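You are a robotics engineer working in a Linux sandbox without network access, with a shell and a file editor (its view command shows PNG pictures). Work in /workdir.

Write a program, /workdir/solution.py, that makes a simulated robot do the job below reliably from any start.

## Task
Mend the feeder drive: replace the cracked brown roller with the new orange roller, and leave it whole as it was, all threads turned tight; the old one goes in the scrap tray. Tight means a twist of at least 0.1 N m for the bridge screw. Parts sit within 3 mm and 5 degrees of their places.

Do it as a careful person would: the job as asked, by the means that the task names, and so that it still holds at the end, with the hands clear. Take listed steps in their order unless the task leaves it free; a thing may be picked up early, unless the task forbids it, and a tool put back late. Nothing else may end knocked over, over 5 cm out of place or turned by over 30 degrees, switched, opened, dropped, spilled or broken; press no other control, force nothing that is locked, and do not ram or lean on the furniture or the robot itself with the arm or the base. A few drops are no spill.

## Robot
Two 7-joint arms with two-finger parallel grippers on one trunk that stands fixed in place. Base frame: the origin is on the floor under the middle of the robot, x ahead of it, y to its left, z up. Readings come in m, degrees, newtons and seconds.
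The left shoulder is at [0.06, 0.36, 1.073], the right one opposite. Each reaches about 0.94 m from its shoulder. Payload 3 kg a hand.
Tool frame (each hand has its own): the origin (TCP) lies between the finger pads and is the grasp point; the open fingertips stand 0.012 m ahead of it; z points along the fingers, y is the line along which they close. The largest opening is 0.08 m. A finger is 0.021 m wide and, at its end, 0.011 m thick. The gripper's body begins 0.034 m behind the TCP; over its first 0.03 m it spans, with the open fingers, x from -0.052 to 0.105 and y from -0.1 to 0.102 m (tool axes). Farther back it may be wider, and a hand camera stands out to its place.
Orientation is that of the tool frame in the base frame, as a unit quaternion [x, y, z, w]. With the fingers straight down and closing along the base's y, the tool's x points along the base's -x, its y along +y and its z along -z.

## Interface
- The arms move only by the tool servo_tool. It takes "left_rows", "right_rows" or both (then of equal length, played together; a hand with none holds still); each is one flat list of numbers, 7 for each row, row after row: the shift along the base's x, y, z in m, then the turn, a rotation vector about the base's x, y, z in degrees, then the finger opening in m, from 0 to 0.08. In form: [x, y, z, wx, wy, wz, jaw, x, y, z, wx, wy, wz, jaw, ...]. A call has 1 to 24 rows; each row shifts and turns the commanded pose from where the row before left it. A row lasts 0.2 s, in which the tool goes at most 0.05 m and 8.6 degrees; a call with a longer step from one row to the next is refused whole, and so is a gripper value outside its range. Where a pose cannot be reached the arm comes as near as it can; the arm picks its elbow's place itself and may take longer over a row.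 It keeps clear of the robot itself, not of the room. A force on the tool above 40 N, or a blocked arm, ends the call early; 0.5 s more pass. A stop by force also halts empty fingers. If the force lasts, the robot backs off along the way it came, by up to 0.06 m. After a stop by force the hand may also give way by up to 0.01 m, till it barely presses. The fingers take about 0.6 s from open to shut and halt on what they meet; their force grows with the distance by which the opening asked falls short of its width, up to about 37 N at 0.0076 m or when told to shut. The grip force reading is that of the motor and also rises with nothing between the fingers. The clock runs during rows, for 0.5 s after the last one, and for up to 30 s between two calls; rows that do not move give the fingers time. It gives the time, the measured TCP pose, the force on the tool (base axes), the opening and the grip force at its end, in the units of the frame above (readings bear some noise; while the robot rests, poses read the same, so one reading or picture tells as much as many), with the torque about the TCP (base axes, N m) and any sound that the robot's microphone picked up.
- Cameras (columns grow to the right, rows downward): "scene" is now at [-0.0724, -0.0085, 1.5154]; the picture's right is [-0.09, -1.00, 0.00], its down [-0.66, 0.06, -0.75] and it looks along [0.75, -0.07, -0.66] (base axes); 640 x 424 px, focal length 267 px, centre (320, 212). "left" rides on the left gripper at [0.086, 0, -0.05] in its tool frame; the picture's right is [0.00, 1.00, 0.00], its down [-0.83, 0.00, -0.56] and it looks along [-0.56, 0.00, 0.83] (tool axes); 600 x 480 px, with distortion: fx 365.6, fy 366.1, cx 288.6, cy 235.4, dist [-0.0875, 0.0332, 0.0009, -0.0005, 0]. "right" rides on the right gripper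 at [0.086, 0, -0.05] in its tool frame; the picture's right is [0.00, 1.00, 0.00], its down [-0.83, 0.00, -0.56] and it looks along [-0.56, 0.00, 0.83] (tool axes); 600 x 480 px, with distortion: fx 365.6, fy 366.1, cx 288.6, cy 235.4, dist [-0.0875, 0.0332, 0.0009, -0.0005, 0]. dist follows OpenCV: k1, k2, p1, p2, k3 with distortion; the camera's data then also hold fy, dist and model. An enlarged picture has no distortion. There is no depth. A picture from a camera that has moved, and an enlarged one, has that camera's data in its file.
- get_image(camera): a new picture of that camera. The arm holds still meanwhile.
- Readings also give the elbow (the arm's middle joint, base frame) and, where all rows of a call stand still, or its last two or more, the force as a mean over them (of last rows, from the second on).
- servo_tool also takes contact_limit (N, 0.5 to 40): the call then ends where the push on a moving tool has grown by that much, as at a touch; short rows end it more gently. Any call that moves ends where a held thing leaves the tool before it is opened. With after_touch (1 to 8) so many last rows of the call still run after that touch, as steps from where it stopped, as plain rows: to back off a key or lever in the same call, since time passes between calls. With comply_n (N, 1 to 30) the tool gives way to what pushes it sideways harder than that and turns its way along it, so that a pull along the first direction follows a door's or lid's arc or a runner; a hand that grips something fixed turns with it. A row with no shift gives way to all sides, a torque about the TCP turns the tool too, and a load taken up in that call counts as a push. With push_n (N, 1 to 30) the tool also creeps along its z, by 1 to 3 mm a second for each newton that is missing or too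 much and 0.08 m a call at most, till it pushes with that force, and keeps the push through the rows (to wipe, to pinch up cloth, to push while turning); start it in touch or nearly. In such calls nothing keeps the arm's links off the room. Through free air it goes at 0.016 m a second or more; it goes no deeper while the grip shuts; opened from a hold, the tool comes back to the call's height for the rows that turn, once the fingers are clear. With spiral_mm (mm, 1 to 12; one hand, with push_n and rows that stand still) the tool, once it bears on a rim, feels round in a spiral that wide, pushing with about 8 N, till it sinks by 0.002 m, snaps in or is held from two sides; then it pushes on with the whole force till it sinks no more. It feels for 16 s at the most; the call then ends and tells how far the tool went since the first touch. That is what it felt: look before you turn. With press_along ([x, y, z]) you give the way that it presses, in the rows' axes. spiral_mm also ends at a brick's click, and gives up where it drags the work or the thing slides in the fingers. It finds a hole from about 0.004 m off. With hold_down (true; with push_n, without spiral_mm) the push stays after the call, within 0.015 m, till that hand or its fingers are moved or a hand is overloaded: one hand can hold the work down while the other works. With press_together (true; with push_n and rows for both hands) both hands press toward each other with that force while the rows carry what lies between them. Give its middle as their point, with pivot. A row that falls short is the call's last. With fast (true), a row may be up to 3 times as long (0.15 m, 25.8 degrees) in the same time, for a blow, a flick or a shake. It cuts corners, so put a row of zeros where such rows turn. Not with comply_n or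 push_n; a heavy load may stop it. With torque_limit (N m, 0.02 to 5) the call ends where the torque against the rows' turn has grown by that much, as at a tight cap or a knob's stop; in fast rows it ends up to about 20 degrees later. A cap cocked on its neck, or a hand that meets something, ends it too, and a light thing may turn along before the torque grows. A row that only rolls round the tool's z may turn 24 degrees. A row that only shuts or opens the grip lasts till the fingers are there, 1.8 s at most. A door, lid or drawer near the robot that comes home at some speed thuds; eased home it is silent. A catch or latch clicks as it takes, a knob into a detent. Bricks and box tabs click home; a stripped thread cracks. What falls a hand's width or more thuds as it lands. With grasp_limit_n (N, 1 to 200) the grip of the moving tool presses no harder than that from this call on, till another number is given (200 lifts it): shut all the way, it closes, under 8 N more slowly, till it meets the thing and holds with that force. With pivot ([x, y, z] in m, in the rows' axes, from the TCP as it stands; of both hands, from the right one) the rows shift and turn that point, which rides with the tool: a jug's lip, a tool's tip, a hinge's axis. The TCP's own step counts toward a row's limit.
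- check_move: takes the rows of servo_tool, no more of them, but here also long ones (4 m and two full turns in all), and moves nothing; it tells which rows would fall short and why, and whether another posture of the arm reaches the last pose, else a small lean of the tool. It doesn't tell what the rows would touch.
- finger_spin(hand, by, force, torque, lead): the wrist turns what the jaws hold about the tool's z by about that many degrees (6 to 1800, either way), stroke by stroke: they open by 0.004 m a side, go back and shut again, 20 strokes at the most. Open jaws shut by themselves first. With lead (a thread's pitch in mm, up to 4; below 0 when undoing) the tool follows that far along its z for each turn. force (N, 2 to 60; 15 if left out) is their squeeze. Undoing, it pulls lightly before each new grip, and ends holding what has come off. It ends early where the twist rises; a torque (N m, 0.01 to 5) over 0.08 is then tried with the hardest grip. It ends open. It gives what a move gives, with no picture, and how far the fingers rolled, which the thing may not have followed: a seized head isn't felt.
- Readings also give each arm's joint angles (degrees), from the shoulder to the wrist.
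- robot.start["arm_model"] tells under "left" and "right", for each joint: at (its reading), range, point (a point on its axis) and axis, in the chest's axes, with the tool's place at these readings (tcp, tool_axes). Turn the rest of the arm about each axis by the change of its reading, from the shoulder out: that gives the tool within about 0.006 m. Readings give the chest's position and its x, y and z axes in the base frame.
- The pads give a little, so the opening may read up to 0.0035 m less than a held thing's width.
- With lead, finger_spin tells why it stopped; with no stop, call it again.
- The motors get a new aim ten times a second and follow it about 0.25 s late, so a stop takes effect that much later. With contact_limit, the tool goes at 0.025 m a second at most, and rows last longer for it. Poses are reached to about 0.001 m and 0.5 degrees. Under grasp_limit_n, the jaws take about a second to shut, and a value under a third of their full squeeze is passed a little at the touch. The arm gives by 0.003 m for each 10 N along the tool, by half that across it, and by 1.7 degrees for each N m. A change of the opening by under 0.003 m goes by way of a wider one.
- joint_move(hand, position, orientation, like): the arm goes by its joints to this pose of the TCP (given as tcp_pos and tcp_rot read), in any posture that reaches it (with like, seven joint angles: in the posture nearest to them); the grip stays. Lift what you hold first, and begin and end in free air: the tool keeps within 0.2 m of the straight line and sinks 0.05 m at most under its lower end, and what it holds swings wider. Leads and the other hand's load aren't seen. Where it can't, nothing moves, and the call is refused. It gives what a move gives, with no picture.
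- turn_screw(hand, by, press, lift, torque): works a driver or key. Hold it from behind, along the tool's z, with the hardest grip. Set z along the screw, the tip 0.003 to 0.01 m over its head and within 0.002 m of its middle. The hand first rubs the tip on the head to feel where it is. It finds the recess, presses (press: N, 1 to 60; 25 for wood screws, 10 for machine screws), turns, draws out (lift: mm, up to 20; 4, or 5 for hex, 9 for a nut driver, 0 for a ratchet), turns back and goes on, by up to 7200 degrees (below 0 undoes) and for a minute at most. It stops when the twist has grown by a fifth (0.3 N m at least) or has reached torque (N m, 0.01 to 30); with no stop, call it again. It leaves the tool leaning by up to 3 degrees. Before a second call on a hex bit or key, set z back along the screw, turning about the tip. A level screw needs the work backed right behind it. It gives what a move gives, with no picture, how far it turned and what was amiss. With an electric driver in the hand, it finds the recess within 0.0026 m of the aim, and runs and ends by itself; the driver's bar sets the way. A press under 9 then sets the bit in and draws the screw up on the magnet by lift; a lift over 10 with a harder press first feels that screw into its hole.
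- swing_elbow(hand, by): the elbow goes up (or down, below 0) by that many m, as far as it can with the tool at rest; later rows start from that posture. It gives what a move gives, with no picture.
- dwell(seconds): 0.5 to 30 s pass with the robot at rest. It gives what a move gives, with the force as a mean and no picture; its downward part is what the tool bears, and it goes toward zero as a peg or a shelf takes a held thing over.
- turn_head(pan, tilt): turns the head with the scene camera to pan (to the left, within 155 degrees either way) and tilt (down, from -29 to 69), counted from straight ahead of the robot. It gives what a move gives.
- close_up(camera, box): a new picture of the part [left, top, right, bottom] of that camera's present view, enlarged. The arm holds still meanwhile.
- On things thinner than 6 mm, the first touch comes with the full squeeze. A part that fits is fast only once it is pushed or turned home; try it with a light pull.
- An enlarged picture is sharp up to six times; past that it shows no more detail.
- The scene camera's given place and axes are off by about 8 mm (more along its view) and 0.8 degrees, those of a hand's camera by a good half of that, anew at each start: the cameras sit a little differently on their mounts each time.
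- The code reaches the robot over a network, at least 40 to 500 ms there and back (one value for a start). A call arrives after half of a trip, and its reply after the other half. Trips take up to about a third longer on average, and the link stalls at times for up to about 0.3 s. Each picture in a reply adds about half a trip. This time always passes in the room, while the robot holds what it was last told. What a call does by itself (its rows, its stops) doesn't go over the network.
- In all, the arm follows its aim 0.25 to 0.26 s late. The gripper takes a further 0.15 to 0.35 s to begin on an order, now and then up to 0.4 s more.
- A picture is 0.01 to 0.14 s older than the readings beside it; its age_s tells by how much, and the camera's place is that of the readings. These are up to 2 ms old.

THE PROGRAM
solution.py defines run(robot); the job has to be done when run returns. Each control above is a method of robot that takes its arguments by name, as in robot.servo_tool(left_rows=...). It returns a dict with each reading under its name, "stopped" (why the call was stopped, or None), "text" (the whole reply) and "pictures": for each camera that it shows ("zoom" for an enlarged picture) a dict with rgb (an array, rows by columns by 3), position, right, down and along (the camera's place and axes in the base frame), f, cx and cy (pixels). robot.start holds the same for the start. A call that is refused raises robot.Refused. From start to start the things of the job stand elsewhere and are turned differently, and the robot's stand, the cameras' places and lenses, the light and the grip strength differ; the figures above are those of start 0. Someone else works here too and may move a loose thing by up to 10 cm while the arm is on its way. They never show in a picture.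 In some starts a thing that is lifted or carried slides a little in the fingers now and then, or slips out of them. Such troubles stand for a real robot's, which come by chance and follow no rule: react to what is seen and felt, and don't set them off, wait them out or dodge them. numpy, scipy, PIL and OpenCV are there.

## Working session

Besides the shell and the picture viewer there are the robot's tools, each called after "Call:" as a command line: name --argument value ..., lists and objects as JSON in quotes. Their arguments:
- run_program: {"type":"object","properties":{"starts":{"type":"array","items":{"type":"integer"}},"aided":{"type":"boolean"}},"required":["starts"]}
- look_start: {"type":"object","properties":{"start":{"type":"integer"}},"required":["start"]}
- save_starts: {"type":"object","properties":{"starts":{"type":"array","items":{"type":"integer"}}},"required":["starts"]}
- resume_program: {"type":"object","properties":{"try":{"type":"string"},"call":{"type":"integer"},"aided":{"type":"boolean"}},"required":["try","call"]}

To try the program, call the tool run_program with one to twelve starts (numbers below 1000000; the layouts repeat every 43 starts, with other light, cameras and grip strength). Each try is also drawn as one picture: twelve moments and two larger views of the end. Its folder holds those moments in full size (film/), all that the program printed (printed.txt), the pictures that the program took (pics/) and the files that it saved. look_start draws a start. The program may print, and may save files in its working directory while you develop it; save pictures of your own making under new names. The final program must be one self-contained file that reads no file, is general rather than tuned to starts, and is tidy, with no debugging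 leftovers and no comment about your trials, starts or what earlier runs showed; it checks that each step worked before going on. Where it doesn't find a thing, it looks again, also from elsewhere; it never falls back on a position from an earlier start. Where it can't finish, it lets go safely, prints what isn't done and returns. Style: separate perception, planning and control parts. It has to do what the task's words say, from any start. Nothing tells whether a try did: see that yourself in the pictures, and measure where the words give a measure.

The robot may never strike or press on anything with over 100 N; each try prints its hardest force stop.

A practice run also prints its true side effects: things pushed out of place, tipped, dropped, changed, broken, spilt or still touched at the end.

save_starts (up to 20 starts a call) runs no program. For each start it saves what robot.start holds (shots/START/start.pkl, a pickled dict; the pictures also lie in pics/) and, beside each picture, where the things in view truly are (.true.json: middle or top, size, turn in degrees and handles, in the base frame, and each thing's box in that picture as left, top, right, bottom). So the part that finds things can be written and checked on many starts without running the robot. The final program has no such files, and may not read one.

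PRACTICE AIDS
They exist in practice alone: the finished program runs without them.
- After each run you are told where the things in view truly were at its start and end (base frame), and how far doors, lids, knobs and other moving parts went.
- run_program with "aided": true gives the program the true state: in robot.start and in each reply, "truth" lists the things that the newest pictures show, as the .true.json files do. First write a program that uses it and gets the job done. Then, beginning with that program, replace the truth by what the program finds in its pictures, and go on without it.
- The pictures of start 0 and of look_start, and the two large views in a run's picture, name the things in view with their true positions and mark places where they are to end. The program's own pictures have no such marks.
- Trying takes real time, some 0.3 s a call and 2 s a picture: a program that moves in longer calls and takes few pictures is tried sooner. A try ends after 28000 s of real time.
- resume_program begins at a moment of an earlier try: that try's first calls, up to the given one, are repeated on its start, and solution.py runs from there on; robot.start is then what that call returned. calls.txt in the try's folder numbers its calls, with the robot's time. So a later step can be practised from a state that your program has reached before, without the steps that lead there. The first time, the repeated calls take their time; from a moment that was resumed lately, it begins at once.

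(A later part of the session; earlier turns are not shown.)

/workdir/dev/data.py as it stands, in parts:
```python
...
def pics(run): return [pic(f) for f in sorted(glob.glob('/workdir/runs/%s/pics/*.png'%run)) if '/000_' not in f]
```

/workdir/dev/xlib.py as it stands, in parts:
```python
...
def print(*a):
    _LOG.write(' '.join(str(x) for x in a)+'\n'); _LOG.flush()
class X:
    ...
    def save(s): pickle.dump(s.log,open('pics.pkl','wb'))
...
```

```bash
cd /workdir && cat dev/x.sh dev/last.sh dev/data.py dev/t7.py mont.py && cat truth20.txt && ls runs
```

```text
#!/bin/bash
cat /workdir/dev/core.py - > /workdir/solution.py
#!/bin/bash
cd /workdir; d=$(ls -d runs/* | tail -1); f=$(find $d -name log.txt); cut -c1-${W:-420} $f; tail -5 $d/printed.txt
python3 mont.py m.png ${C:-3} ${S:-1} $(ls $d/pics/*.png | grep -v 000_ | grep -v _scene| tail -${N:-6})
import json,glob,re,pickle,numpy as np,cv2
from PIL import Image
def pic(f):
    p=json.load(open(f[:-4]+'.json')); p['rgb']=np.array(Image.open(f).convert('RGB')); p['file']=f; return p
def truth(n):
    out={}; cur=None
    for l in open('/workdir/truth20.txt'):
        m=re.match(r'(\d+) \[',l)
        if m: cur=int(m.group(1))
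        elif cur==n:
            m=re.match(r'\s+([a-z ]+) (\[.*?\]) (\[.*?\]) (\S+)',l)
            if m: out[m.group(1)]=(np.array(eval(m.group(2))),float(m.group(4)))
    return out
def pics(run): return [pic(f) for f in sorted(glob.glob('/workdir/runs/%s/pics/*.png'%run)) if '/000_' not in f]
import sys; sys.path.insert(0,'/workdir/dev')
import data
from data import *
exec(open('/workdir/dev/core.py').read().replace("open('log.txt','w')","sys.stdout"))
def classes(img,tint):
    rel=cv2.GaussianBlur(img,(0,0),.8)/tint; r,g,b=np.moveaxis(rel,2,0); t=r+g+b+.1
    a,c=(r-g)/t,(g-b)/t; s=np.hypot(a,c); h=np.degrees(np.arctan2(c,a)); L=rel.mean(2)
    out=np.zeros(img.shape,np.uint8)+128
    for m,col in[((L<.62)&(s<.15),(40,90,40)),(L<.3,(0,0,0)),((L>1.2)&(s<.12),(255,255,255)),((s>.11)&(s<=.28)&(h>0)&(h<35)&(L<.7),(110,60,30)),((s>.27)&(h>-20)&(h<12),(255,0,0)),((s>.28)&(h>14)&(h<45),(255,140,0)),((s>.14)&(h>48)&(h<90),(255,255,0))]: out[m]=col
    return out
def tint(v):
    H,W=v.img.shape[:2]
    uv=np.mgrid[5:W:10,5:H:10].reshape(2,-1).T; P=v.on_plane(uv,.74); m=(P[:,0]>.55)&(P[:,0]<.9)&(P[:,1]>-.55)&(P[:,1]<.42)
    return np.median(v.img[uv[m,1],uv[m,0]],0)
ims=[]
for n in range(10):
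    ps=pics('029_start%d'%n)[1:]; print(n,[tint(View(p)).astype(int).tolist() for p in ps])
    if n in(0,2,4,9):
        for i in(0,2,3): ims.append(cv2.resize(classes(View(ps[i]).img,tint(View(ps[min(i,1)]))),(480,360),interpolation=cv2.INTER_AREA))
t=tint(View(pics('029_start5')[2]))
for f in['025_start5/pics/114_right','025_start5/pics/142_right','025_start5/pics/152_right','026_start5/pics/246_right']:
    ims.append(cv2.resize(classes(pic('/workdir/runs/%s.png'%f)['rgb'].astype(np.float32),t),(480,360),interpolation=cv2.INTER_AREA))
Image.fromarray(np.vstack([np.hstack(ims[i:i+4]) for i in range(0,16,4)])).save('/workdir/m.png')
import sys
from PIL import Image, ImageDraw
# usage: mont.py out cols scale files...
out,cols,sc=sys.argv[1],int(sys.argv[2]),float(sys.argv[3])
fs=sys.argv[4:]
ims=[Image.open(f).convert('RGB') for f in fs]
w=int(max(i.width for i in ims)*sc);h=int(max(i.height for i in ims)*sc)
rows=(len(ims)+cols-1)//cols
W=Image.new('RGB',(cols*w,rows*h))
for k,(i,f) in enumerate(zip(ims,fs)):
    i=i.resize((int(i.width*sc),int(i.height*sc)),Image.LANCZOS)
    ImageDraw.Draw(i).text((3,3),'/'.join(f.split('/')[-3:]).replace('/pics',''),fill=(255,255,0))
    W.paste(i,((k%cols)*w,(k//cols)*h))
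W.save(out)
dict_keys(['stopped', 'text', 't', 'left_tcp_pos', 'left_tcp_rot', 'left_wrist_force', 'left_moment', 'left_finger_gap', 'left_grasp_force', 'left_joint angles', 'left_elbow', 'right_tcp_pos', 'right_tcp_rot', 'right_wrist_force', 'right_moment', 'right_finger_gap', 'right_grasp_force', 'right_joint angles', 'right_elbow', 'chest position', 'chest axes', 'head pan, tilt', 'pictures'])
None
0 [0.5041, 0.1441, 1.0164] [0.5129, -0.3462, 1.0387] [0.0004, 0.0002, 1.0738] [-5.3, 41.3]
     brass spacer [0.844, -0.18, 0.781] [0.02, 0.02, 0.009] -36.0 0 [0.777, 0.786] 
     bridge screw [0.883, -0.208, 0.789] [0.011, 0.011, 0.013] -36.0 0 [0.783, 0.796] 
     cracked brown roller [0.844, -0.18, 0.768] [0.036, 0.036, 0.018] -36.0 0 [0.759, 0.777] 
     cross screwdriver [0.832, -0.356, 0.846] [0.204, 0.034, 0.031] -107.0 87 [0.743, 0.949] [[0.833, -0.352, 0.903]]
     feeder drive base [0.826, -0.167, 0.767] [0.22, 0.11, 0.055] -36.0 0 [0.74, 0.795] 
     new orange roller [0.697, -0.413, 0.749] [0.036, 0.036, 0.018] -144.0 0 [0.74, 0.758] 
     scrap tray [0.78, 0.055, 0.755] [0.13, 0.1, 0.03] 74.0 0 [0.74, 0.77] 
     steel bridge [0.826, -0.167, 0.797] [0.164, 0.024, 0.021] -36.0 0 [0.787, 0.808] 
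     tape sprocket [0.808, -0.154, 0.772] [0.046, 0.046, 0.027] -36.0 0 [0.759, 0.786] 
1 [0.5889, 0.2377, 1.0511] [0.5104, -0.2352, 1.0562] [0.0004, 0.0005, 1.0728] [2.0, 42.8]
     brass spacer [0.713, -0.038, 0.781] [0.02, 0.02, 0.009] -139.0 0 [0.777, 0.786] 
     bridge screw [0.677, -0.069, 0.789] [0.011, 0.011, 0.013] -139.0 0 [0.783, 0.796] 
     cracked brown roller [0.713, -0.038, 0.768] [0.036, 0.036, 0.018] -139.0 0 [0.759, 0.777] 
     cross screwdriver [0.832, -0.255, 0.846] [0.204, 0.034, 0.031] -107.0 87 [0.743, 0.949] [[0.833, -0.251, 0.903]]
     feeder drive base [0.73, -0.023, 0.767] [0.22, 0.11, 0.055] -139.0 0 [0.74, 0.795] 
     new orange roller [0.701, -0.25, 0.749] [0.036, 0.036, 0.018] -16.0 0 [0.74, 0.758] 
     scrap tray [0.85, 0.3, 0.755] [0.13, 0.1, 0.03] -90.0 0 [0.74, 0.77] 
     steel bridge [0.73, -0.023, 0.797] [0.164, 0.024, 0.021] -139.0 0 [0.787, 0.808] 
     tape sprocket [0.747, -0.008, 0.772] [0.046, 0.046, 0.027] -139.0 0 [0.759, 0.786] 
2 [0.5604, 0.1873, 1.0581] [0.6017, -0.2634, 1.0829] [-0.0004, 0.0009, 1.0725] [1.3, 42.7]
     brass spacer [0.719, 0.014, 0.781] [0.02, 0.02, 0.009] -83.0 0 [0.777, 0.786] 
     bridge screw [0.725, -0.033, 0.789] [0.011, 0.011, 0.013] -83.0 0 [0.783, 0.796] 
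     cracked brown roller [0.719, 0.014, 0.768] [0.036, 0.036, 0.018] -83.0 0 [0.759, 0.777] 
     cross screwdriver [0.782, -0.306, 0.846] [0.204, 0.034, 0.031] -107.0 87 [0.743, 0.949] [[0.783, -0.302, 0.903]]
     feeder drive base [0.716, 0.037, 0.767] [0.22, 0.11, 0.055] -83.0 0 [0.74, 0.795] 
     new orange roller [0.629, -0.269, 0.749] [0.036, 0.036, 0.018] 97.0 0 [0.74, 0.758] 
     scrap tray [0.8, 0.25, 0.755] [0.13, 0.1, 0.03] -90.0 0 [0.74, 0.77] 
     steel bridge [0.716, 0.037, 0.797] [0.164, 0.024, 0.021] -83.0 0 [0.787, 0.808] 
     tape sprocket [0.713, 0.059, 0.772] [0.046, 0.046, 0.027] -83.0 0 [0.759, 0.786] 
3 [0.5269, 0.2486, 1.0815] [0.4942, -0.1951, 1.0854] [0.0005, 0.0003, 1.0733] [5.5, 45.0]
     brass spacer [0.713, 0.031, 0.781] [0.02, 0.02, 0.009] -40.0 0 [0.777, 0.786] 
     bridge screw [0.749, 0.0, 0.789] [0.011, 0.011, 0.013] -40.0 0 [0.783, 0.796] 
     cracked brown roller [0.713, 0.031, 0.768] [0.036, 0.036, 0.018] -40.0 0 [0.759, 0.777] 
     cross screwdriver [0.782, -0.306, 0.846] [0.204, 0.034, 0.031] -107.0 87 [0.743, 0.949] [[0.783, -0.302, 0.903]]
     feeder drive base [0.696, 0.046, 0.767] [0.22, 0.11, 0.055] -40.0 0 [0.74, 0.795] 
     new orange roller [0.733, -0.215, 0.749] [0.036, 0.036, 0.018] 180.0 0 [0.74, 0.758] 
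     scrap tray [0.8, 0.25, 0.755] [0.13, 0.1, 0.03] -90.0 0 [0.74, 0.77] 
     steel bridge [0.696, 0.046, 0.797] [0.164, 0.024, 0.021] -40.0 0 [0.787, 0.808] 
     tape sprocket [0.679, 0.06, 0.772] [0.046, 0.046, 0.027] -40.0 0 [0.759, 0.786] 
4 [0.6073, 0.2309, 1.0649] [0.6196, -0.3104, 1.0516] [0.0002, -0.0002, 1.073] [-10.8, 45.7]
     bridge screw [0.671, -0.116, 0.789] [0.011, 0.011, 0.013] -86.0 0 [0.783, 0.796] 
     cracked brown roller [0.667, -0.069, 0.768] [0.036, 0.036, 0.018] -86.0 0 [0.759, 0.777] 
     cross screwdriver [0.782, -0.406, 0.846] [0.204, 0.034, 0.031] -107.0 87 [0.743, 0.949] [[0.783, -0.402, 0.903]]
     feeder drive base [0.665, -0.046, 0.767] [0.22, 0.11, 0.055] -86.0 0 [0.74, 0.795] 
     leaflet [0.977, -0.227, 0.873] [0.42, 0.193, 0.265] -91.0 0 [0.74, 1.005] 
     new orange roller [0.674, -0.397, 0.749] [0.036, 0.036, 0.018] 113.0 0 [0.74, 0.758] 
     scrap tray [0.8, 0.15, 0.755] [0.13, 0.1, 0.03] -90.0 0 [0.74, 0.77] 
     steel bridge [0.665, -0.046, 0.797] [0.164, 0.024, 0.021] -86.0 0 [0.787, 0.808] 
     tape sprocket [0.664, -0.024, 0.772] [0.046, 0.046, 0.027] -86.0 0 [0.759, 0.786] 
5 [0.6159, 0.2419, 1.0401] [0.4799, -0.1976, 1.0717] [0.0005, 0.0003, 1.073] [5.9, 45.0]
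     brass spacer [0.651, 0.007, 0.781] [0.02, 0.02, 0.009] -78.0 0 [0.777, 0.786] 
     bridge screw [0.661, -0.04, 0.789] [0.011, 0.011, 0.013] -78.0 0 [0.783, 0.796] 
     cracked brown roller [0.651, 0.007, 0.768] [0.036, 0.036, 0.018] -78.0 0 [0.759, 0.777] 
     cross screwdriver [0.782, -0.306, 0.846] [0.204, 0.034, 0.031] -107.0 87 [0.743, 0.949] [[0.783, -0.302, 0.903]]
     feeder drive base [0.647, 0.029, 0.767] [0.22, 0.11, 0.055] -78.0 0 [0.74, 0.795] 
     new orange roller [0.718, -0.181, 0.749] [0.036, 0.036, 0.018] -25.0 0 [0.74, 0.758] 
     scrap tray [0.8, 0.25, 0.755] [0.13, 0.1, 0.03] -90.0 0 [0.74, 0.77] 
     steel bridge [0.647, 0.029, 0.797] [0.164, 0.024, 0.021] -78.0 0 [0.787, 0.808] 
     tape sprocket [0.642, 0.051, 0.772] [0.046, 0.046, 0.027] -78.0 0 [0.759, 0.786] 
6 [0.5483, 0.1611, 1.0399] [0.4846, -0.3049, 1.0423] [-0.0013, 0.0002, 1.0731] [-6.5, 42.5]
     brass spacer [0.751, -0.183, 0.781] [0.02, 0.02, 0.009] -45.0 0 [0.777, 0.786] 
     bridge screw [0.785, -0.216, 0.789] [0.011, 0.011, 0.013] -45.0 0 [0.783, 0.796] 
     cracked brown roller [0.751, -0.183, 0.768] [0.036, 0.036, 0.018] -45.0 0 [0.759, 0.777] 
     cross screwdriver [0.832, -0.356, 0.846] [0.204, 0.034, 0.031] -107.0 87 [0.743, 0.949] [[0.833, -0.352, 0.903]]
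     feeder drive base [0.735, -0.167, 0.767] [0.22, 0.11, 0.055] -45.0 0 [0.74, 0.795] 
     new orange roller [0.646, -0.349, 0.749] [0.036, 0.036, 0.018] 78.0 0 [0.74, 0.758] 
     scrap tray [0.85, 0.2, 0.755] [0.13, 0.1, 0.03] -90.0 0 [0.74, 0.77] 
     steel bridge [0.735, -0.167, 0.797] [0.164, 0.024, 0.021] -45.0 0 [0.787, 0.808] 
     tape sprocket [0.719, -0.151, 0.772] [0.046, 0.046, 0.027] -45.0 0 [0.759, 0.786] 
7 [0.4959, 0.2371, 0.9959] [0.5707, -0.3446, 1.0244] [0.0011, -0.0006, 1.0731] [3.8, 44.4]
     brass spacer [0.685, -0.047, 0.781] [0.02, 0.02, 0.009] -68.0 0 [0.777, 0.786] 
     bridge screw [0.703, -0.091, 0.789] [0.011, 0.011, 0.013] -68.0 0 [0.783, 0.796] 
     cracked brown roller [0.685, -0.047, 0.768] [0.036, 0.036, 0.018] -68.0 0 [0.759, 0.777] 
     cross screwdriver [0.782, -0.306, 0.846] [0.204, 0.034, 0.031] -107.0 87 [0.743, 0.949] [[0.783, -0.302, 0.903]]
     feeder drive base [0.677, -0.026, 0.767] [0.22, 0.11, 0.055] -68.0 0 [0.74, 0.795] 
     new orange roller [0.685, -0.271, 0.749] [0.036, 0.036, 0.018] -131.0 0 [0.74, 0.758] 
     scrap tray [0.8, 0.25, 0.755] [0.13, 0.1, 0.03] -90.0 0 [0.74, 0.77] 
     steel bridge [0.677, -0.026, 0.797] [0.164, 0.024, 0.021] -68.0 0 [0.787, 0.808] 
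     tape sprocket [0.668, -0.005, 0.772] [0.046, 0.046, 0.027] -68.0 0 [0.759, 0.786] 
8 [0.565, 0.2329, 1.0278] [0.6202, -0.2012, 1.0011] [-0.0007, -0.0002, 1.0741] [-3.8, 43.0]
     brass spacer [0.767, -0.011, 0.781] [0.02, 0.02, 0.009] -93.0 0 [0.777, 0.786] 
     bridge screw [0.764, -0.059, 0.789] [0.011, 0.011, 0.013] -93.0 0 [0.783, 0.796] 
     cracked brown roller [0.767, -0.011, 0.768] [0.036, 0.036, 0.018] -93.0 0 [0.759, 0.777] 
     cross screwdriver [0.832, -0.255, 0.846] [0.204, 0.034, 0.031] -107.0 87 [0.743, 0.949] [[0.833, -0.251, 0.903]]
     feeder drive base [0.768, 0.011, 0.767] [0.22, 0.11, 0.055] -93.0 0 [0.74, 0.795] 
     new orange roller [0.687, -0.245, 0.749] [0.036, 0.036, 0.018] -51.0 0 [0.74, 0.758] 
     scrap tray [0.85, 0.3, 0.755] [0.13, 0.1, 0.03] -90.0 0 [0.74, 0.77] 
     steel bridge [0.768, 0.011, 0.797] [0.164, 0.024, 0.021] -93.0 0 [0.787, 0.808] 
     tape sprocket [0.769, 0.034, 0.772] [0.046, 0.046, 0.027] -93.0 0 [0.759, 0.786] 
9 [0.6289, 0.2626, 1.0877] [0.5161, -0.3129, 1.0866] [-0.0011, -0.0007, 1.0718] [-3.1, 41.9]
     brass spacer [0.727, -0.088, 0.781] [0.02, 0.02, 0.009] -87.0 0 [0.777, 0.786] 
     bridge screw [0.73, -0.135, 0.789] [0.011, 0.011, 0.013] -87.0 0 [0.783, 0.796] 
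     cracked brown roller [0.727, -0.088, 0.768] [0.036, 0.036, 0.018] -87.0 0 [0.759, 0.777] 
     cross screwdriver [0.832, -0.355, 0.846] [0.204, 0.034, 0.031] -107.0 87 [0.743, 0.949] [[0.833, -0.351, 0.903]]
     feeder drive base [0.726, -0.065, 0.767] [0.22, 0.11, 0.055] -87.0 0 [0.74, 0.795] 
     new orange roller [0.656, -0.273, 0.749] [0.036, 0.036, 0.018] 142.0 0 [0.74, 0.758] 
     scrap tray [0.85, 0.2, 0.755] [0.13, 0.1, 0.03] -90.0 0 [0.74, 0.77] 
     steel bridge [0.726, -0.065, 0.797] [0.164, 0.024, 0.021] -87.0 0 [0.787, 0.808] 
     tape sprocket [0.725, -0.043, 0.772] [0.046, 0.046, 0.027] -87.0 0 [0.759, 0.786] 
10 [0.6064, 0.288, 1.0355] [0.5392, -0.2752, 1.0847] [-0.0003, -0.0002, 1.0732] [0.7, 42.6]
     brass spacer [0.742, -0.024, 0.781] [0.02, 0.02, 0.009] -93.0 0 [0.777, 0.786] 
     bridge screw [0.74, -0.072, 0.789] [0.011, 0.011, 0.013] -93.0 0 [0.783, 0.796] 
     cracked brown roller [0.742, -0.024, 0.768] [0.036, 0.036, 0.018] -93.0 0 [0.759, 0.777] 
     cross screwdriver [0.832, -0.255, 0.846] [0.204, 0.034, 0.031] -107.0 87 [0.743, 0.949] [[0.833, -0.251, 0.903]]
     feeder drive base [0.743, -0.002, 0.767] [0.22, 0.11, 0.055] -93.0 0 [0.74, 0.795] 
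     new orange roller [0.667, -0.179, 0.749] [0.036, 0.036, 0.018] 127.0 0 [0.74, 0.758] 
     scrap tray [0.85, 0.3, 0.755] [0.13, 0.1, 0.03] -90.0 0 [0.74, 0.77] 
     steel bridge [0.743, -0.002, 0.797] [0.164, 0.024, 0.021] -93.0 0 [0.787, 0.808] 
     tape sprocket [0.744, 0.021, 0.772] [0.046, 0.046, 0.027] -93.0 0 [0.759, 0.786] 
11 [0.6814, 0.1511, 1.0261] [0.5194, -0.3859, 1.0447] [0.0004, 0.0006, 1.0728] [-10.1, 45.9]
     bridge screw [0.64, -0.131, 0.789] [0.011, 0.011, 0.013] -105.0 0 [0.783, 0.796] 
     cracked brown roller [0.652, -0.085, 0.768] [0.036, 0.036, 0.018] -105.0 0 [0.759, 0.777] 
     cross screwdriver [0.782, -0.405, 0.846] [0.204, 0.034, 0.031] -107.0 87 [0.743, 0.949] [[0.783, -0.401, 0.903]]
     feeder drive base [0.657, -0.064, 0.767] [0.22, 0.11, 0.055] -105.0 0 [0.74, 0.795] 
     new orange roller [0.612, -0.413, 0.749] [0.036, 0.036, 0.018] -107.0 0 [0.74, 0.758] 
     scrap tray [0.8, 0.15, 0.755] [0.13, 0.1, 0.03] -90.0 0 [0.74, 0.77] 
     steel bridge [0.657, -0.064, 0.797] [0.164, 0.024, 0.021] -105.0 0 [0.787, 0.808] 
     tape sprocket [0.663, -0.042, 0.772] [0.046, 0.046, 0.027] -105.0 0 [0.759, 0.786] 
12 [0.5919, 0.2273, 1.0322] [0.5989, -0.3275, 1.0111] [-0.0002, 0.0011, 1.0721] [-2.2, 44.4]
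     brass spacer [0.755, -0.026, 0.781] [0.02, 0.02, 0.009] -116.0 0 [0.777, 0.786] 
     bridge screw [0.735, -0.068, 0.789] [0.011, 0.011, 0.013] -116.0 0 [0.783, 0.796] 
     cracked brown roller [0.755, -0.026, 0.768] [0.036, 0.036, 0.018] -116.0 0 [0.759, 0.777] 
     cross screwdriver [0.782, -0.306, 0.846] [0.204, 0.034, 0.031] -107.0 87 [0.743, 0.949] [[0.783, -0.302, 0.903]]
     feeder drive base [0.765, -0.005, 0.767] [0.22, 0.11, 0.055] -116.0 0 [0.74, 0.795] 
     new orange roller [0.688, -0.18, 0.749] [0.036, 0.036, 0.018] -73.0 0 [0.74, 0.758] 
     scrap tray [0.8, 0.25, 0.755] [0.13, 0.1, 0.03] -90.0 0 [0.74, 0.77] 
     steel bridge [0.765, -0.005, 0.797] [0.164, 0.024, 0.021] -116.0 0 [0.787, 0.808] 
     tape sprocket [0.775, 0.015, 0.772] [0.046, 0.046, 0.027] -116.0 0 [0.759, 0.786] 
13 [0.6683, 0.1809, 1.0813] [0.5183, -0.2177, 0.9919] [-0.0001, -0.0006, 1.0734] [-3.4, 44.6]
     brass spacer [0.706, -0.038, 0.781] [0.02, 0.02, 0.009] -73.0 0 [0.777, 0.786] 
     bridge screw [0.72, -0.084, 0.789] [0.011, 0.011, 0.013] -73.0 0 [0.783, 0.796] 
     cracked brown roller [0.706, -0.038, 0.768] [0.036, 0.036, 0.018] -73.0 0 [0.759, 0.777] 
     cross screwdriver [0.782, -0.306, 0.846] [0.204, 0.034, 0.031] -107.0 87 [0.743, 0.949] [[0.783, -0.302, 0.903]]
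     feeder drive base [0.7, -0.016, 0.767] [0.22, 0.11, 0.055] -73.0 0 [0.74, 0.795] 
     new orange roller [0.673, -0.286, 0.749] [0.036, 0.036, 0.018] -115.0 0 [0.74, 0.758] 
     scrap tray [0.8, 0.25, 0.755] [0.13, 0.1, 0.03] -90.0 0 [0.74, 0.77] 
     steel bridge [0.7, -0.016, 0.797] [0.164, 0.024, 0.021] -73.0 0 [0.787, 0.808] 
     tape sprocket [0.693, 0.005, 0.772] [0.046, 0.046, 0.027] -73.0 0 [0.759, 0.786] 
14 [0.6324, 0.164, 1.0145] [0.5457, -0.3495, 1.0579] [0.0007, 0.0008, 1.073] [0.3, 42.7]
     brass spacer [0.724, -0.095, 0.781] [0.02, 0.02, 0.009] -65.0 0 [0.777, 0.786] 
     bridge screw [0.744, -0.138, 0.789] [0.011, 0.011, 0.013] -65.0 0 [0.783, 0.796] 
     cracked brown roller [0.724, -0.095, 0.768] [0.036, 0.036, 0.018] -65.0 0 [0.759, 0.777] 
     cross screwdriver [0.782, -0.356, 0.846] [0.204, 0.034, 0.031] -107.0 87 [0.743, 0.949] [[0.783, -0.352, 0.903]]
     feeder drive base [0.715, -0.075, 0.767] [0.22, 0.11, 0.055] -65.0 0 [0.74, 0.795] 
     new orange roller [0.766, -0.238, 0.749] [0.036, 0.036, 0.018] 18.0 0 [0.74, 0.758] 
     scrap tray [0.8, 0.2, 0.755] [0.13, 0.1, 0.03] -90.0 0 [0.74, 0.77] 
     steel bridge [0.715, -0.075, 0.797] [0.164, 0.024, 0.021] -65.0 0 [0.787, 0.808] 
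     tape sprocket [0.705, -0.054, 0.772] [0.046, 0.046, 0.027] -65.0 0 [0.759, 0.786] 
15 [0.5788, 0.1903, 1.0525] [0.5351, -0.3115, 1.0172] [0.0005, 0.0001, 1.0729] [-3.4, 41.1]
     brass spacer [0.785, -0.095, 0.781] [0.02, 0.02, 0.009] -121.0 0 [0.777, 0.786] 
     bridge screw [0.76, -0.136, 0.789] [0.011, 0.011, 0.013] -121.0 0 [0.783, 0.796] 
     cracked brown roller [0.785, -0.095, 0.768] [0.036, 0.036, 0.018] -121.0 0 [0.759, 0.777] 
     cross screwdriver [0.832, -0.355, 0.846] [0.204, 0.034, 0.031] -107.0 87 [0.743, 0.949] [[0.833, -0.351, 0.903]]
     feeder drive base [0.797, -0.076, 0.767] [0.22, 0.11, 0.055] -121.0 0 [0.74, 0.795] 
     new orange roller [0.712, -0.273, 0.749] [0.036, 0.036, 0.018] 65.0 0 [0.74, 0.758] 
     scrap tray [0.85, 0.2, 0.755] [0.13, 0.1, 0.03] -90.0 0 [0.74, 0.77] 
     steel bridge [0.797, -0.076, 0.797] [0.164, 0.024, 0.021] -121.0 0 [0.787, 0.808] 
     tape sprocket [0.809, -0.057, 0.772] [0.046, 0.046, 0.027] -121.0 0 [0.759, 0.786] 
16 [0.6234, 0.2715, 1.0469] [0.5406, -0.1982, 1.0393] [-0.0006, -0.0006, 1.0723] [-2.4, 44.5]
     brass spacer [0.706, 0.003, 0.781] [0.02, 0.02, 0.009] -115.0 0 [0.777, 0.786] 
     bridge screw [0.685, -0.039, 0.789] [0.011, 0.011, 0.013] -115.0 0 [0.783, 0.796] 
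     cracked brown roller [0.706, 0.003, 0.768] [0.036, 0.036, 0.018] -115.0 0 [0.759, 0.777] 
     cross screwdriver [0.832, -0.306, 0.846] [0.204, 0.034, 0.031] -107.0 87 [0.743, 0.949] [[0.833, -0.302, 0.903]]
     feeder drive base [0.715, 0.024, 0.767] [0.22, 0.11, 0.055] -115.0 0 [0.74, 0.795] 
     new orange roller [0.795, -0.226, 0.749] [0.036, 0.036, 0.018] 124.0 0 [0.74, 0.758] 
     scrap tray [0.85, 0.25, 0.755] [0.13, 0.1, 0.03] -90.0 0 [0.74, 0.77] 
     steel bridge [0.715, 0.024, 0.797] [0.164, 0.024, 0.021] -115.0 0 [0.787, 0.808] 
     tape sprocket [0.725, 0.044, 0.772] [0.046, 0.046, 0.027] -115.0 0 [0.759, 0.786] 
17 [0.6496, 0.2095, 1.0204] [0.516, -0.347, 1.0872] [0.0004, -0.0001, 1.0725] [-8.4, 44.4]
     brass spacer [0.817, -0.166, 0.781] [0.02, 0.02, 0.009] -53.0 0 [0.777, 0.786] 
     bridge screw [0.846, -0.204, 0.789] [0.011, 0.011, 0.013] -53.0 0 [0.783, 0.796] 
     cracked brown roller [0.817, -0.166, 0.768] [0.036, 0.036, 0.018] -53.0 0 [0.759, 0.777] 
     cross screwdriver [0.782, -0.305, 0.846] [0.204, 0.034, 0.031] -107.0 87 [0.743, 0.949] [[0.783, -0.301, 0.903]]
     feeder drive base [0.804, -0.148, 0.767] [0.22, 0.11, 0.055] -53.0 0 [0.74, 0.795] 
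     new orange roller [0.652, -0.268, 0.749] [0.036, 0.036, 0.018] 16.0 0 [0.74, 0.758] 
     scrap tray [0.674, 0.109, 0.755] [0.13, 0.1, 0.03] 144.0 0 [0.74, 0.77] 
     steel bridge [0.804, -0.148, 0.797] [0.164, 0.024, 0.021] -53.0 0 [0.787, 0.808] 
     tape sprocket [0.791, -0.13, 0.772] [0.046, 0.046, 0.027] -53.0 0 [0.759, 0.786] 
18 [0.531, 0.2222, 1.0177] [0.6462, -0.2597, 1.0285] [0.0001, -0.0006, 1.0729] [-3.3, 43.1]
     brass spacer [0.779, -0.098, 0.781] [0.02, 0.02, 0.009] -83.0 0 [0.777, 0.786] 
     bridge screw [0.785, -0.145, 0.789] [0.011, 0.011, 0.013] -83.0 0 [0.783, 0.796] 
     cracked brown roller [0.779, -0.098, 0.768] [0.036, 0.036, 0.018] -83.0 0 [0.759, 0.777] 
     cross screwdriver [0.832, -0.406, 0.846] [0.204, 0.034, 0.031] -107.0 87 [0.743, 0.949] [[0.833, -0.402, 0.903]]
     feeder drive base [0.776, -0.075, 0.767] [0.22, 0.11, 0.055] -83.0 0 [0.74, 0.795] 
     new orange roller [0.646, -0.114, 0.749] [0.036, 0.036, 0.018] 17.0 0 [0.74, 0.758] 
     scrap tray [0.85, 0.15, 0.755] [0.13, 0.1, 0.03] -90.0 0 [0.74, 0.77] 
     steel bridge [0.776, -0.075, 0.797] [0.164, 0.024, 0.021] -83.0 0 [0.787, 0.808] 
     tape sprocket [0.773, -0.053, 0.772] [0.046, 0.046, 0.027] -83.0 0 [0.759, 0.786] 
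19 [0.5124, 0.2017, 0.9889] [0.5575, -0.2762, 1.0047] [0.0002, -0.0001, 1.0729] [-0.8, 43.5]
     brass spacer [0.672, -0.093, 0.781] [0.02, 0.02, 0.009] -85.0 0 [0.777, 0.786] 
     bridge screw [0.676, -0.14, 0.789] [0.011, 0.011, 0.013] -85.0 0 [0.783, 0.796] 
     cracked brown roller [0.672, -0.093, 0.768] [0.036, 0.036, 0.018] -85.0 0 [0.759, 0.777] 
     cross screwdriver [0.782, -0.306, 0.846] [0.204, 0.034, 0.031] -107.0 87 [0.743, 0.949] [[0.783, -0.302, 0.903]]
     feeder drive base [0.67, -0.07, 0.767] [0.22, 0.11, 0.055] -85.0 0 [0.74, 0.795] 
     new orange roller [0.601, -0.255, 0.749] [0.036, 0.036, 0.018] -103.0 0 [0.74, 0.758] 
     scrap tray [0.8, 0.25, 0.755] [0.13, 0.1, 0.03] -90.0 0 [0.74, 0.77] 
     steel bridge [0.67, -0.07, 0.797] [0.164, 0.024, 0.021] -85.0 0 [0.787, 0.808] 
     tape sprocket [0.669, -0.048, 0.772] [0.046, 0.046, 0.027] -85.0 0 [0.759, 0.786] 
002_start2
003_start2
004_start2
005_start5
006_start5
007_start5
008_start5
009_start5
010_start5
011_start5
012_start5
013_start5
014_start5
015_start19
015_start5
015_start7
016_start5
017_start5
018_start5
019_start5
020_start5
021_start5
022_start5
023_start5
024_start5
025_start5
026_start5
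027_start5
028_start5
029_start0
029_start1
029_start2
029_start3
029_start4
029_start5
029_start6
029_start7
029_start8
029_start9
```

```bash
cd /workdir && ls runs/029_start0/pics runs/029_start5/pics && python3 mont.py m.png 3 1 $(ls runs/029_start0/pics/*.png | grep -v 000_) && nproc && free -g
```

```text
runs/029_start0/pics:
000_left.json
000_left.png
000_right.json
000_right.png
000_scene.json
000_scene.png
003_scene.json
003_scene.png
004_zoom.json
004_zoom.png
008_right.json
008_right.png
010_right.json
010_right.png
014_right.json
014_right.png

runs/029_start5/pics:
000_left.json
000_left.png
000_right.json
000_right.png
000_scene.json
000_scene.png
004_scene.json
004_scene.png
005_zoom.json
005_zoom.png
009_right.json
009_right.png
011_right.json
011_right.png
015_right.json
015_right.png
017_right.json
017_right.png
2
               total        used        free      shared  buff/cache   available
Mem:               3           0           3           0           0           3
Swap:              0           0           0
```

View /workdir/m.png

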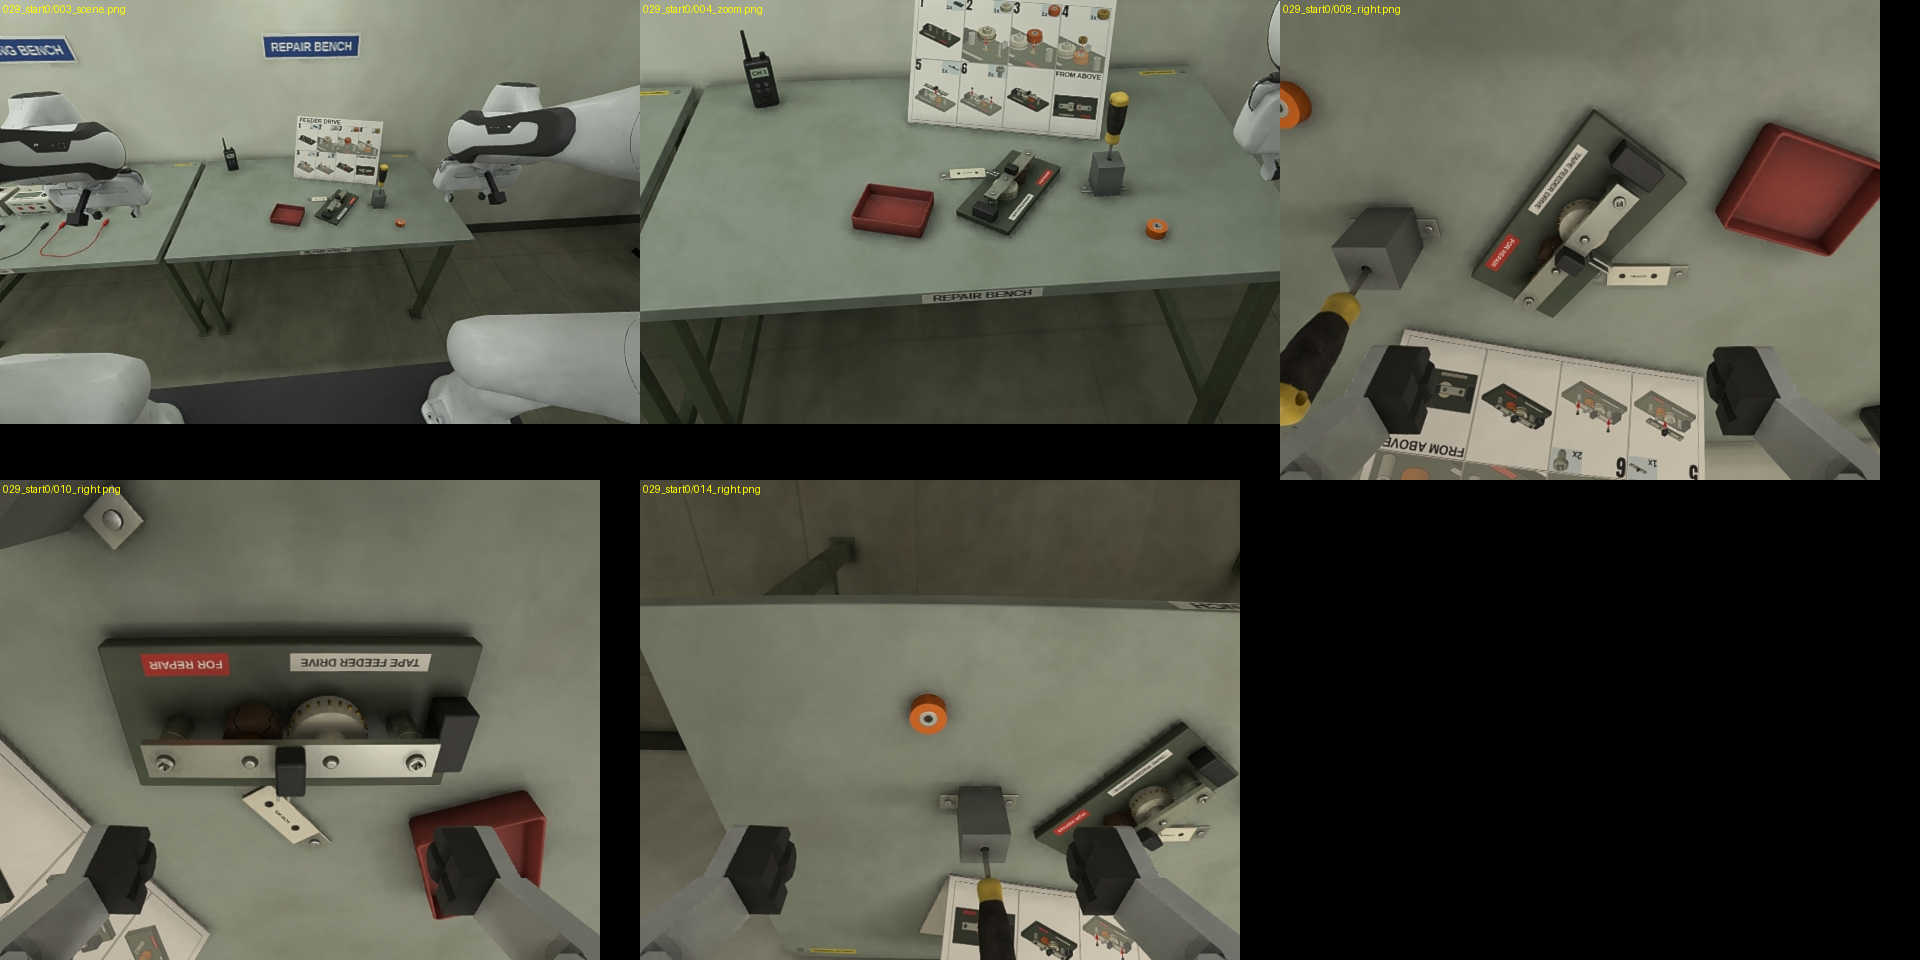

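```bash
cd /workdir && for r in 024 025 026 027; do echo $r $(ls runs/${r}_start5/pics/*.png | xargs -n1 basename | sed 's/.png//' | tr '\n' ' '); done; python3 - <<'EOF'
import pickle,numpy as np
from PIL import Image,ImageDraw
ims=[]
for r in('025','026','027'):
    L=pickle.load(open(f'runs/{r}_start5/pics.pkl','rb'))
    for i,(p,aim,m,mount) in enumerate(L):
        im=Image.fromarray(p['rgb']).resize((300,240)); ImageDraw.Draw(im).text((3,3),f'{r}:{i} z={m[2,3]-.74:.4f}',fill=(255,255,0)); ims.append(im)
n=len(ims); W=Image.new('RGB',(1800,240*((n+5)//6)))
for k,im in enumerate(ims): W.paste(im,(k%6*300,k//6*240))
W.save('m.png'); print(n)
EOF
```

```text
024 046_right 081_right 084_right 090_right 091_scene 092_zoom 095_right 097_right 101_right 102_scene 103_zoom
025 104_scene 108_right 112_right 114_right 121_right 124_right 128_right 130_right 137_right 142_right 145_right 147_right 150_right 152_right
026 154_right 157_right 162_right 168_right 173_right 179_right 184_right 189_right 195_right 202_right 207_right 212_right 218_right 223_right 228_right 235_right 240_right 246_right 251_right 256_right 259_right 263_right
027 265_right 268_right 300_right 333_right 335_right 337_right 342_zoom 348_right
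41
```

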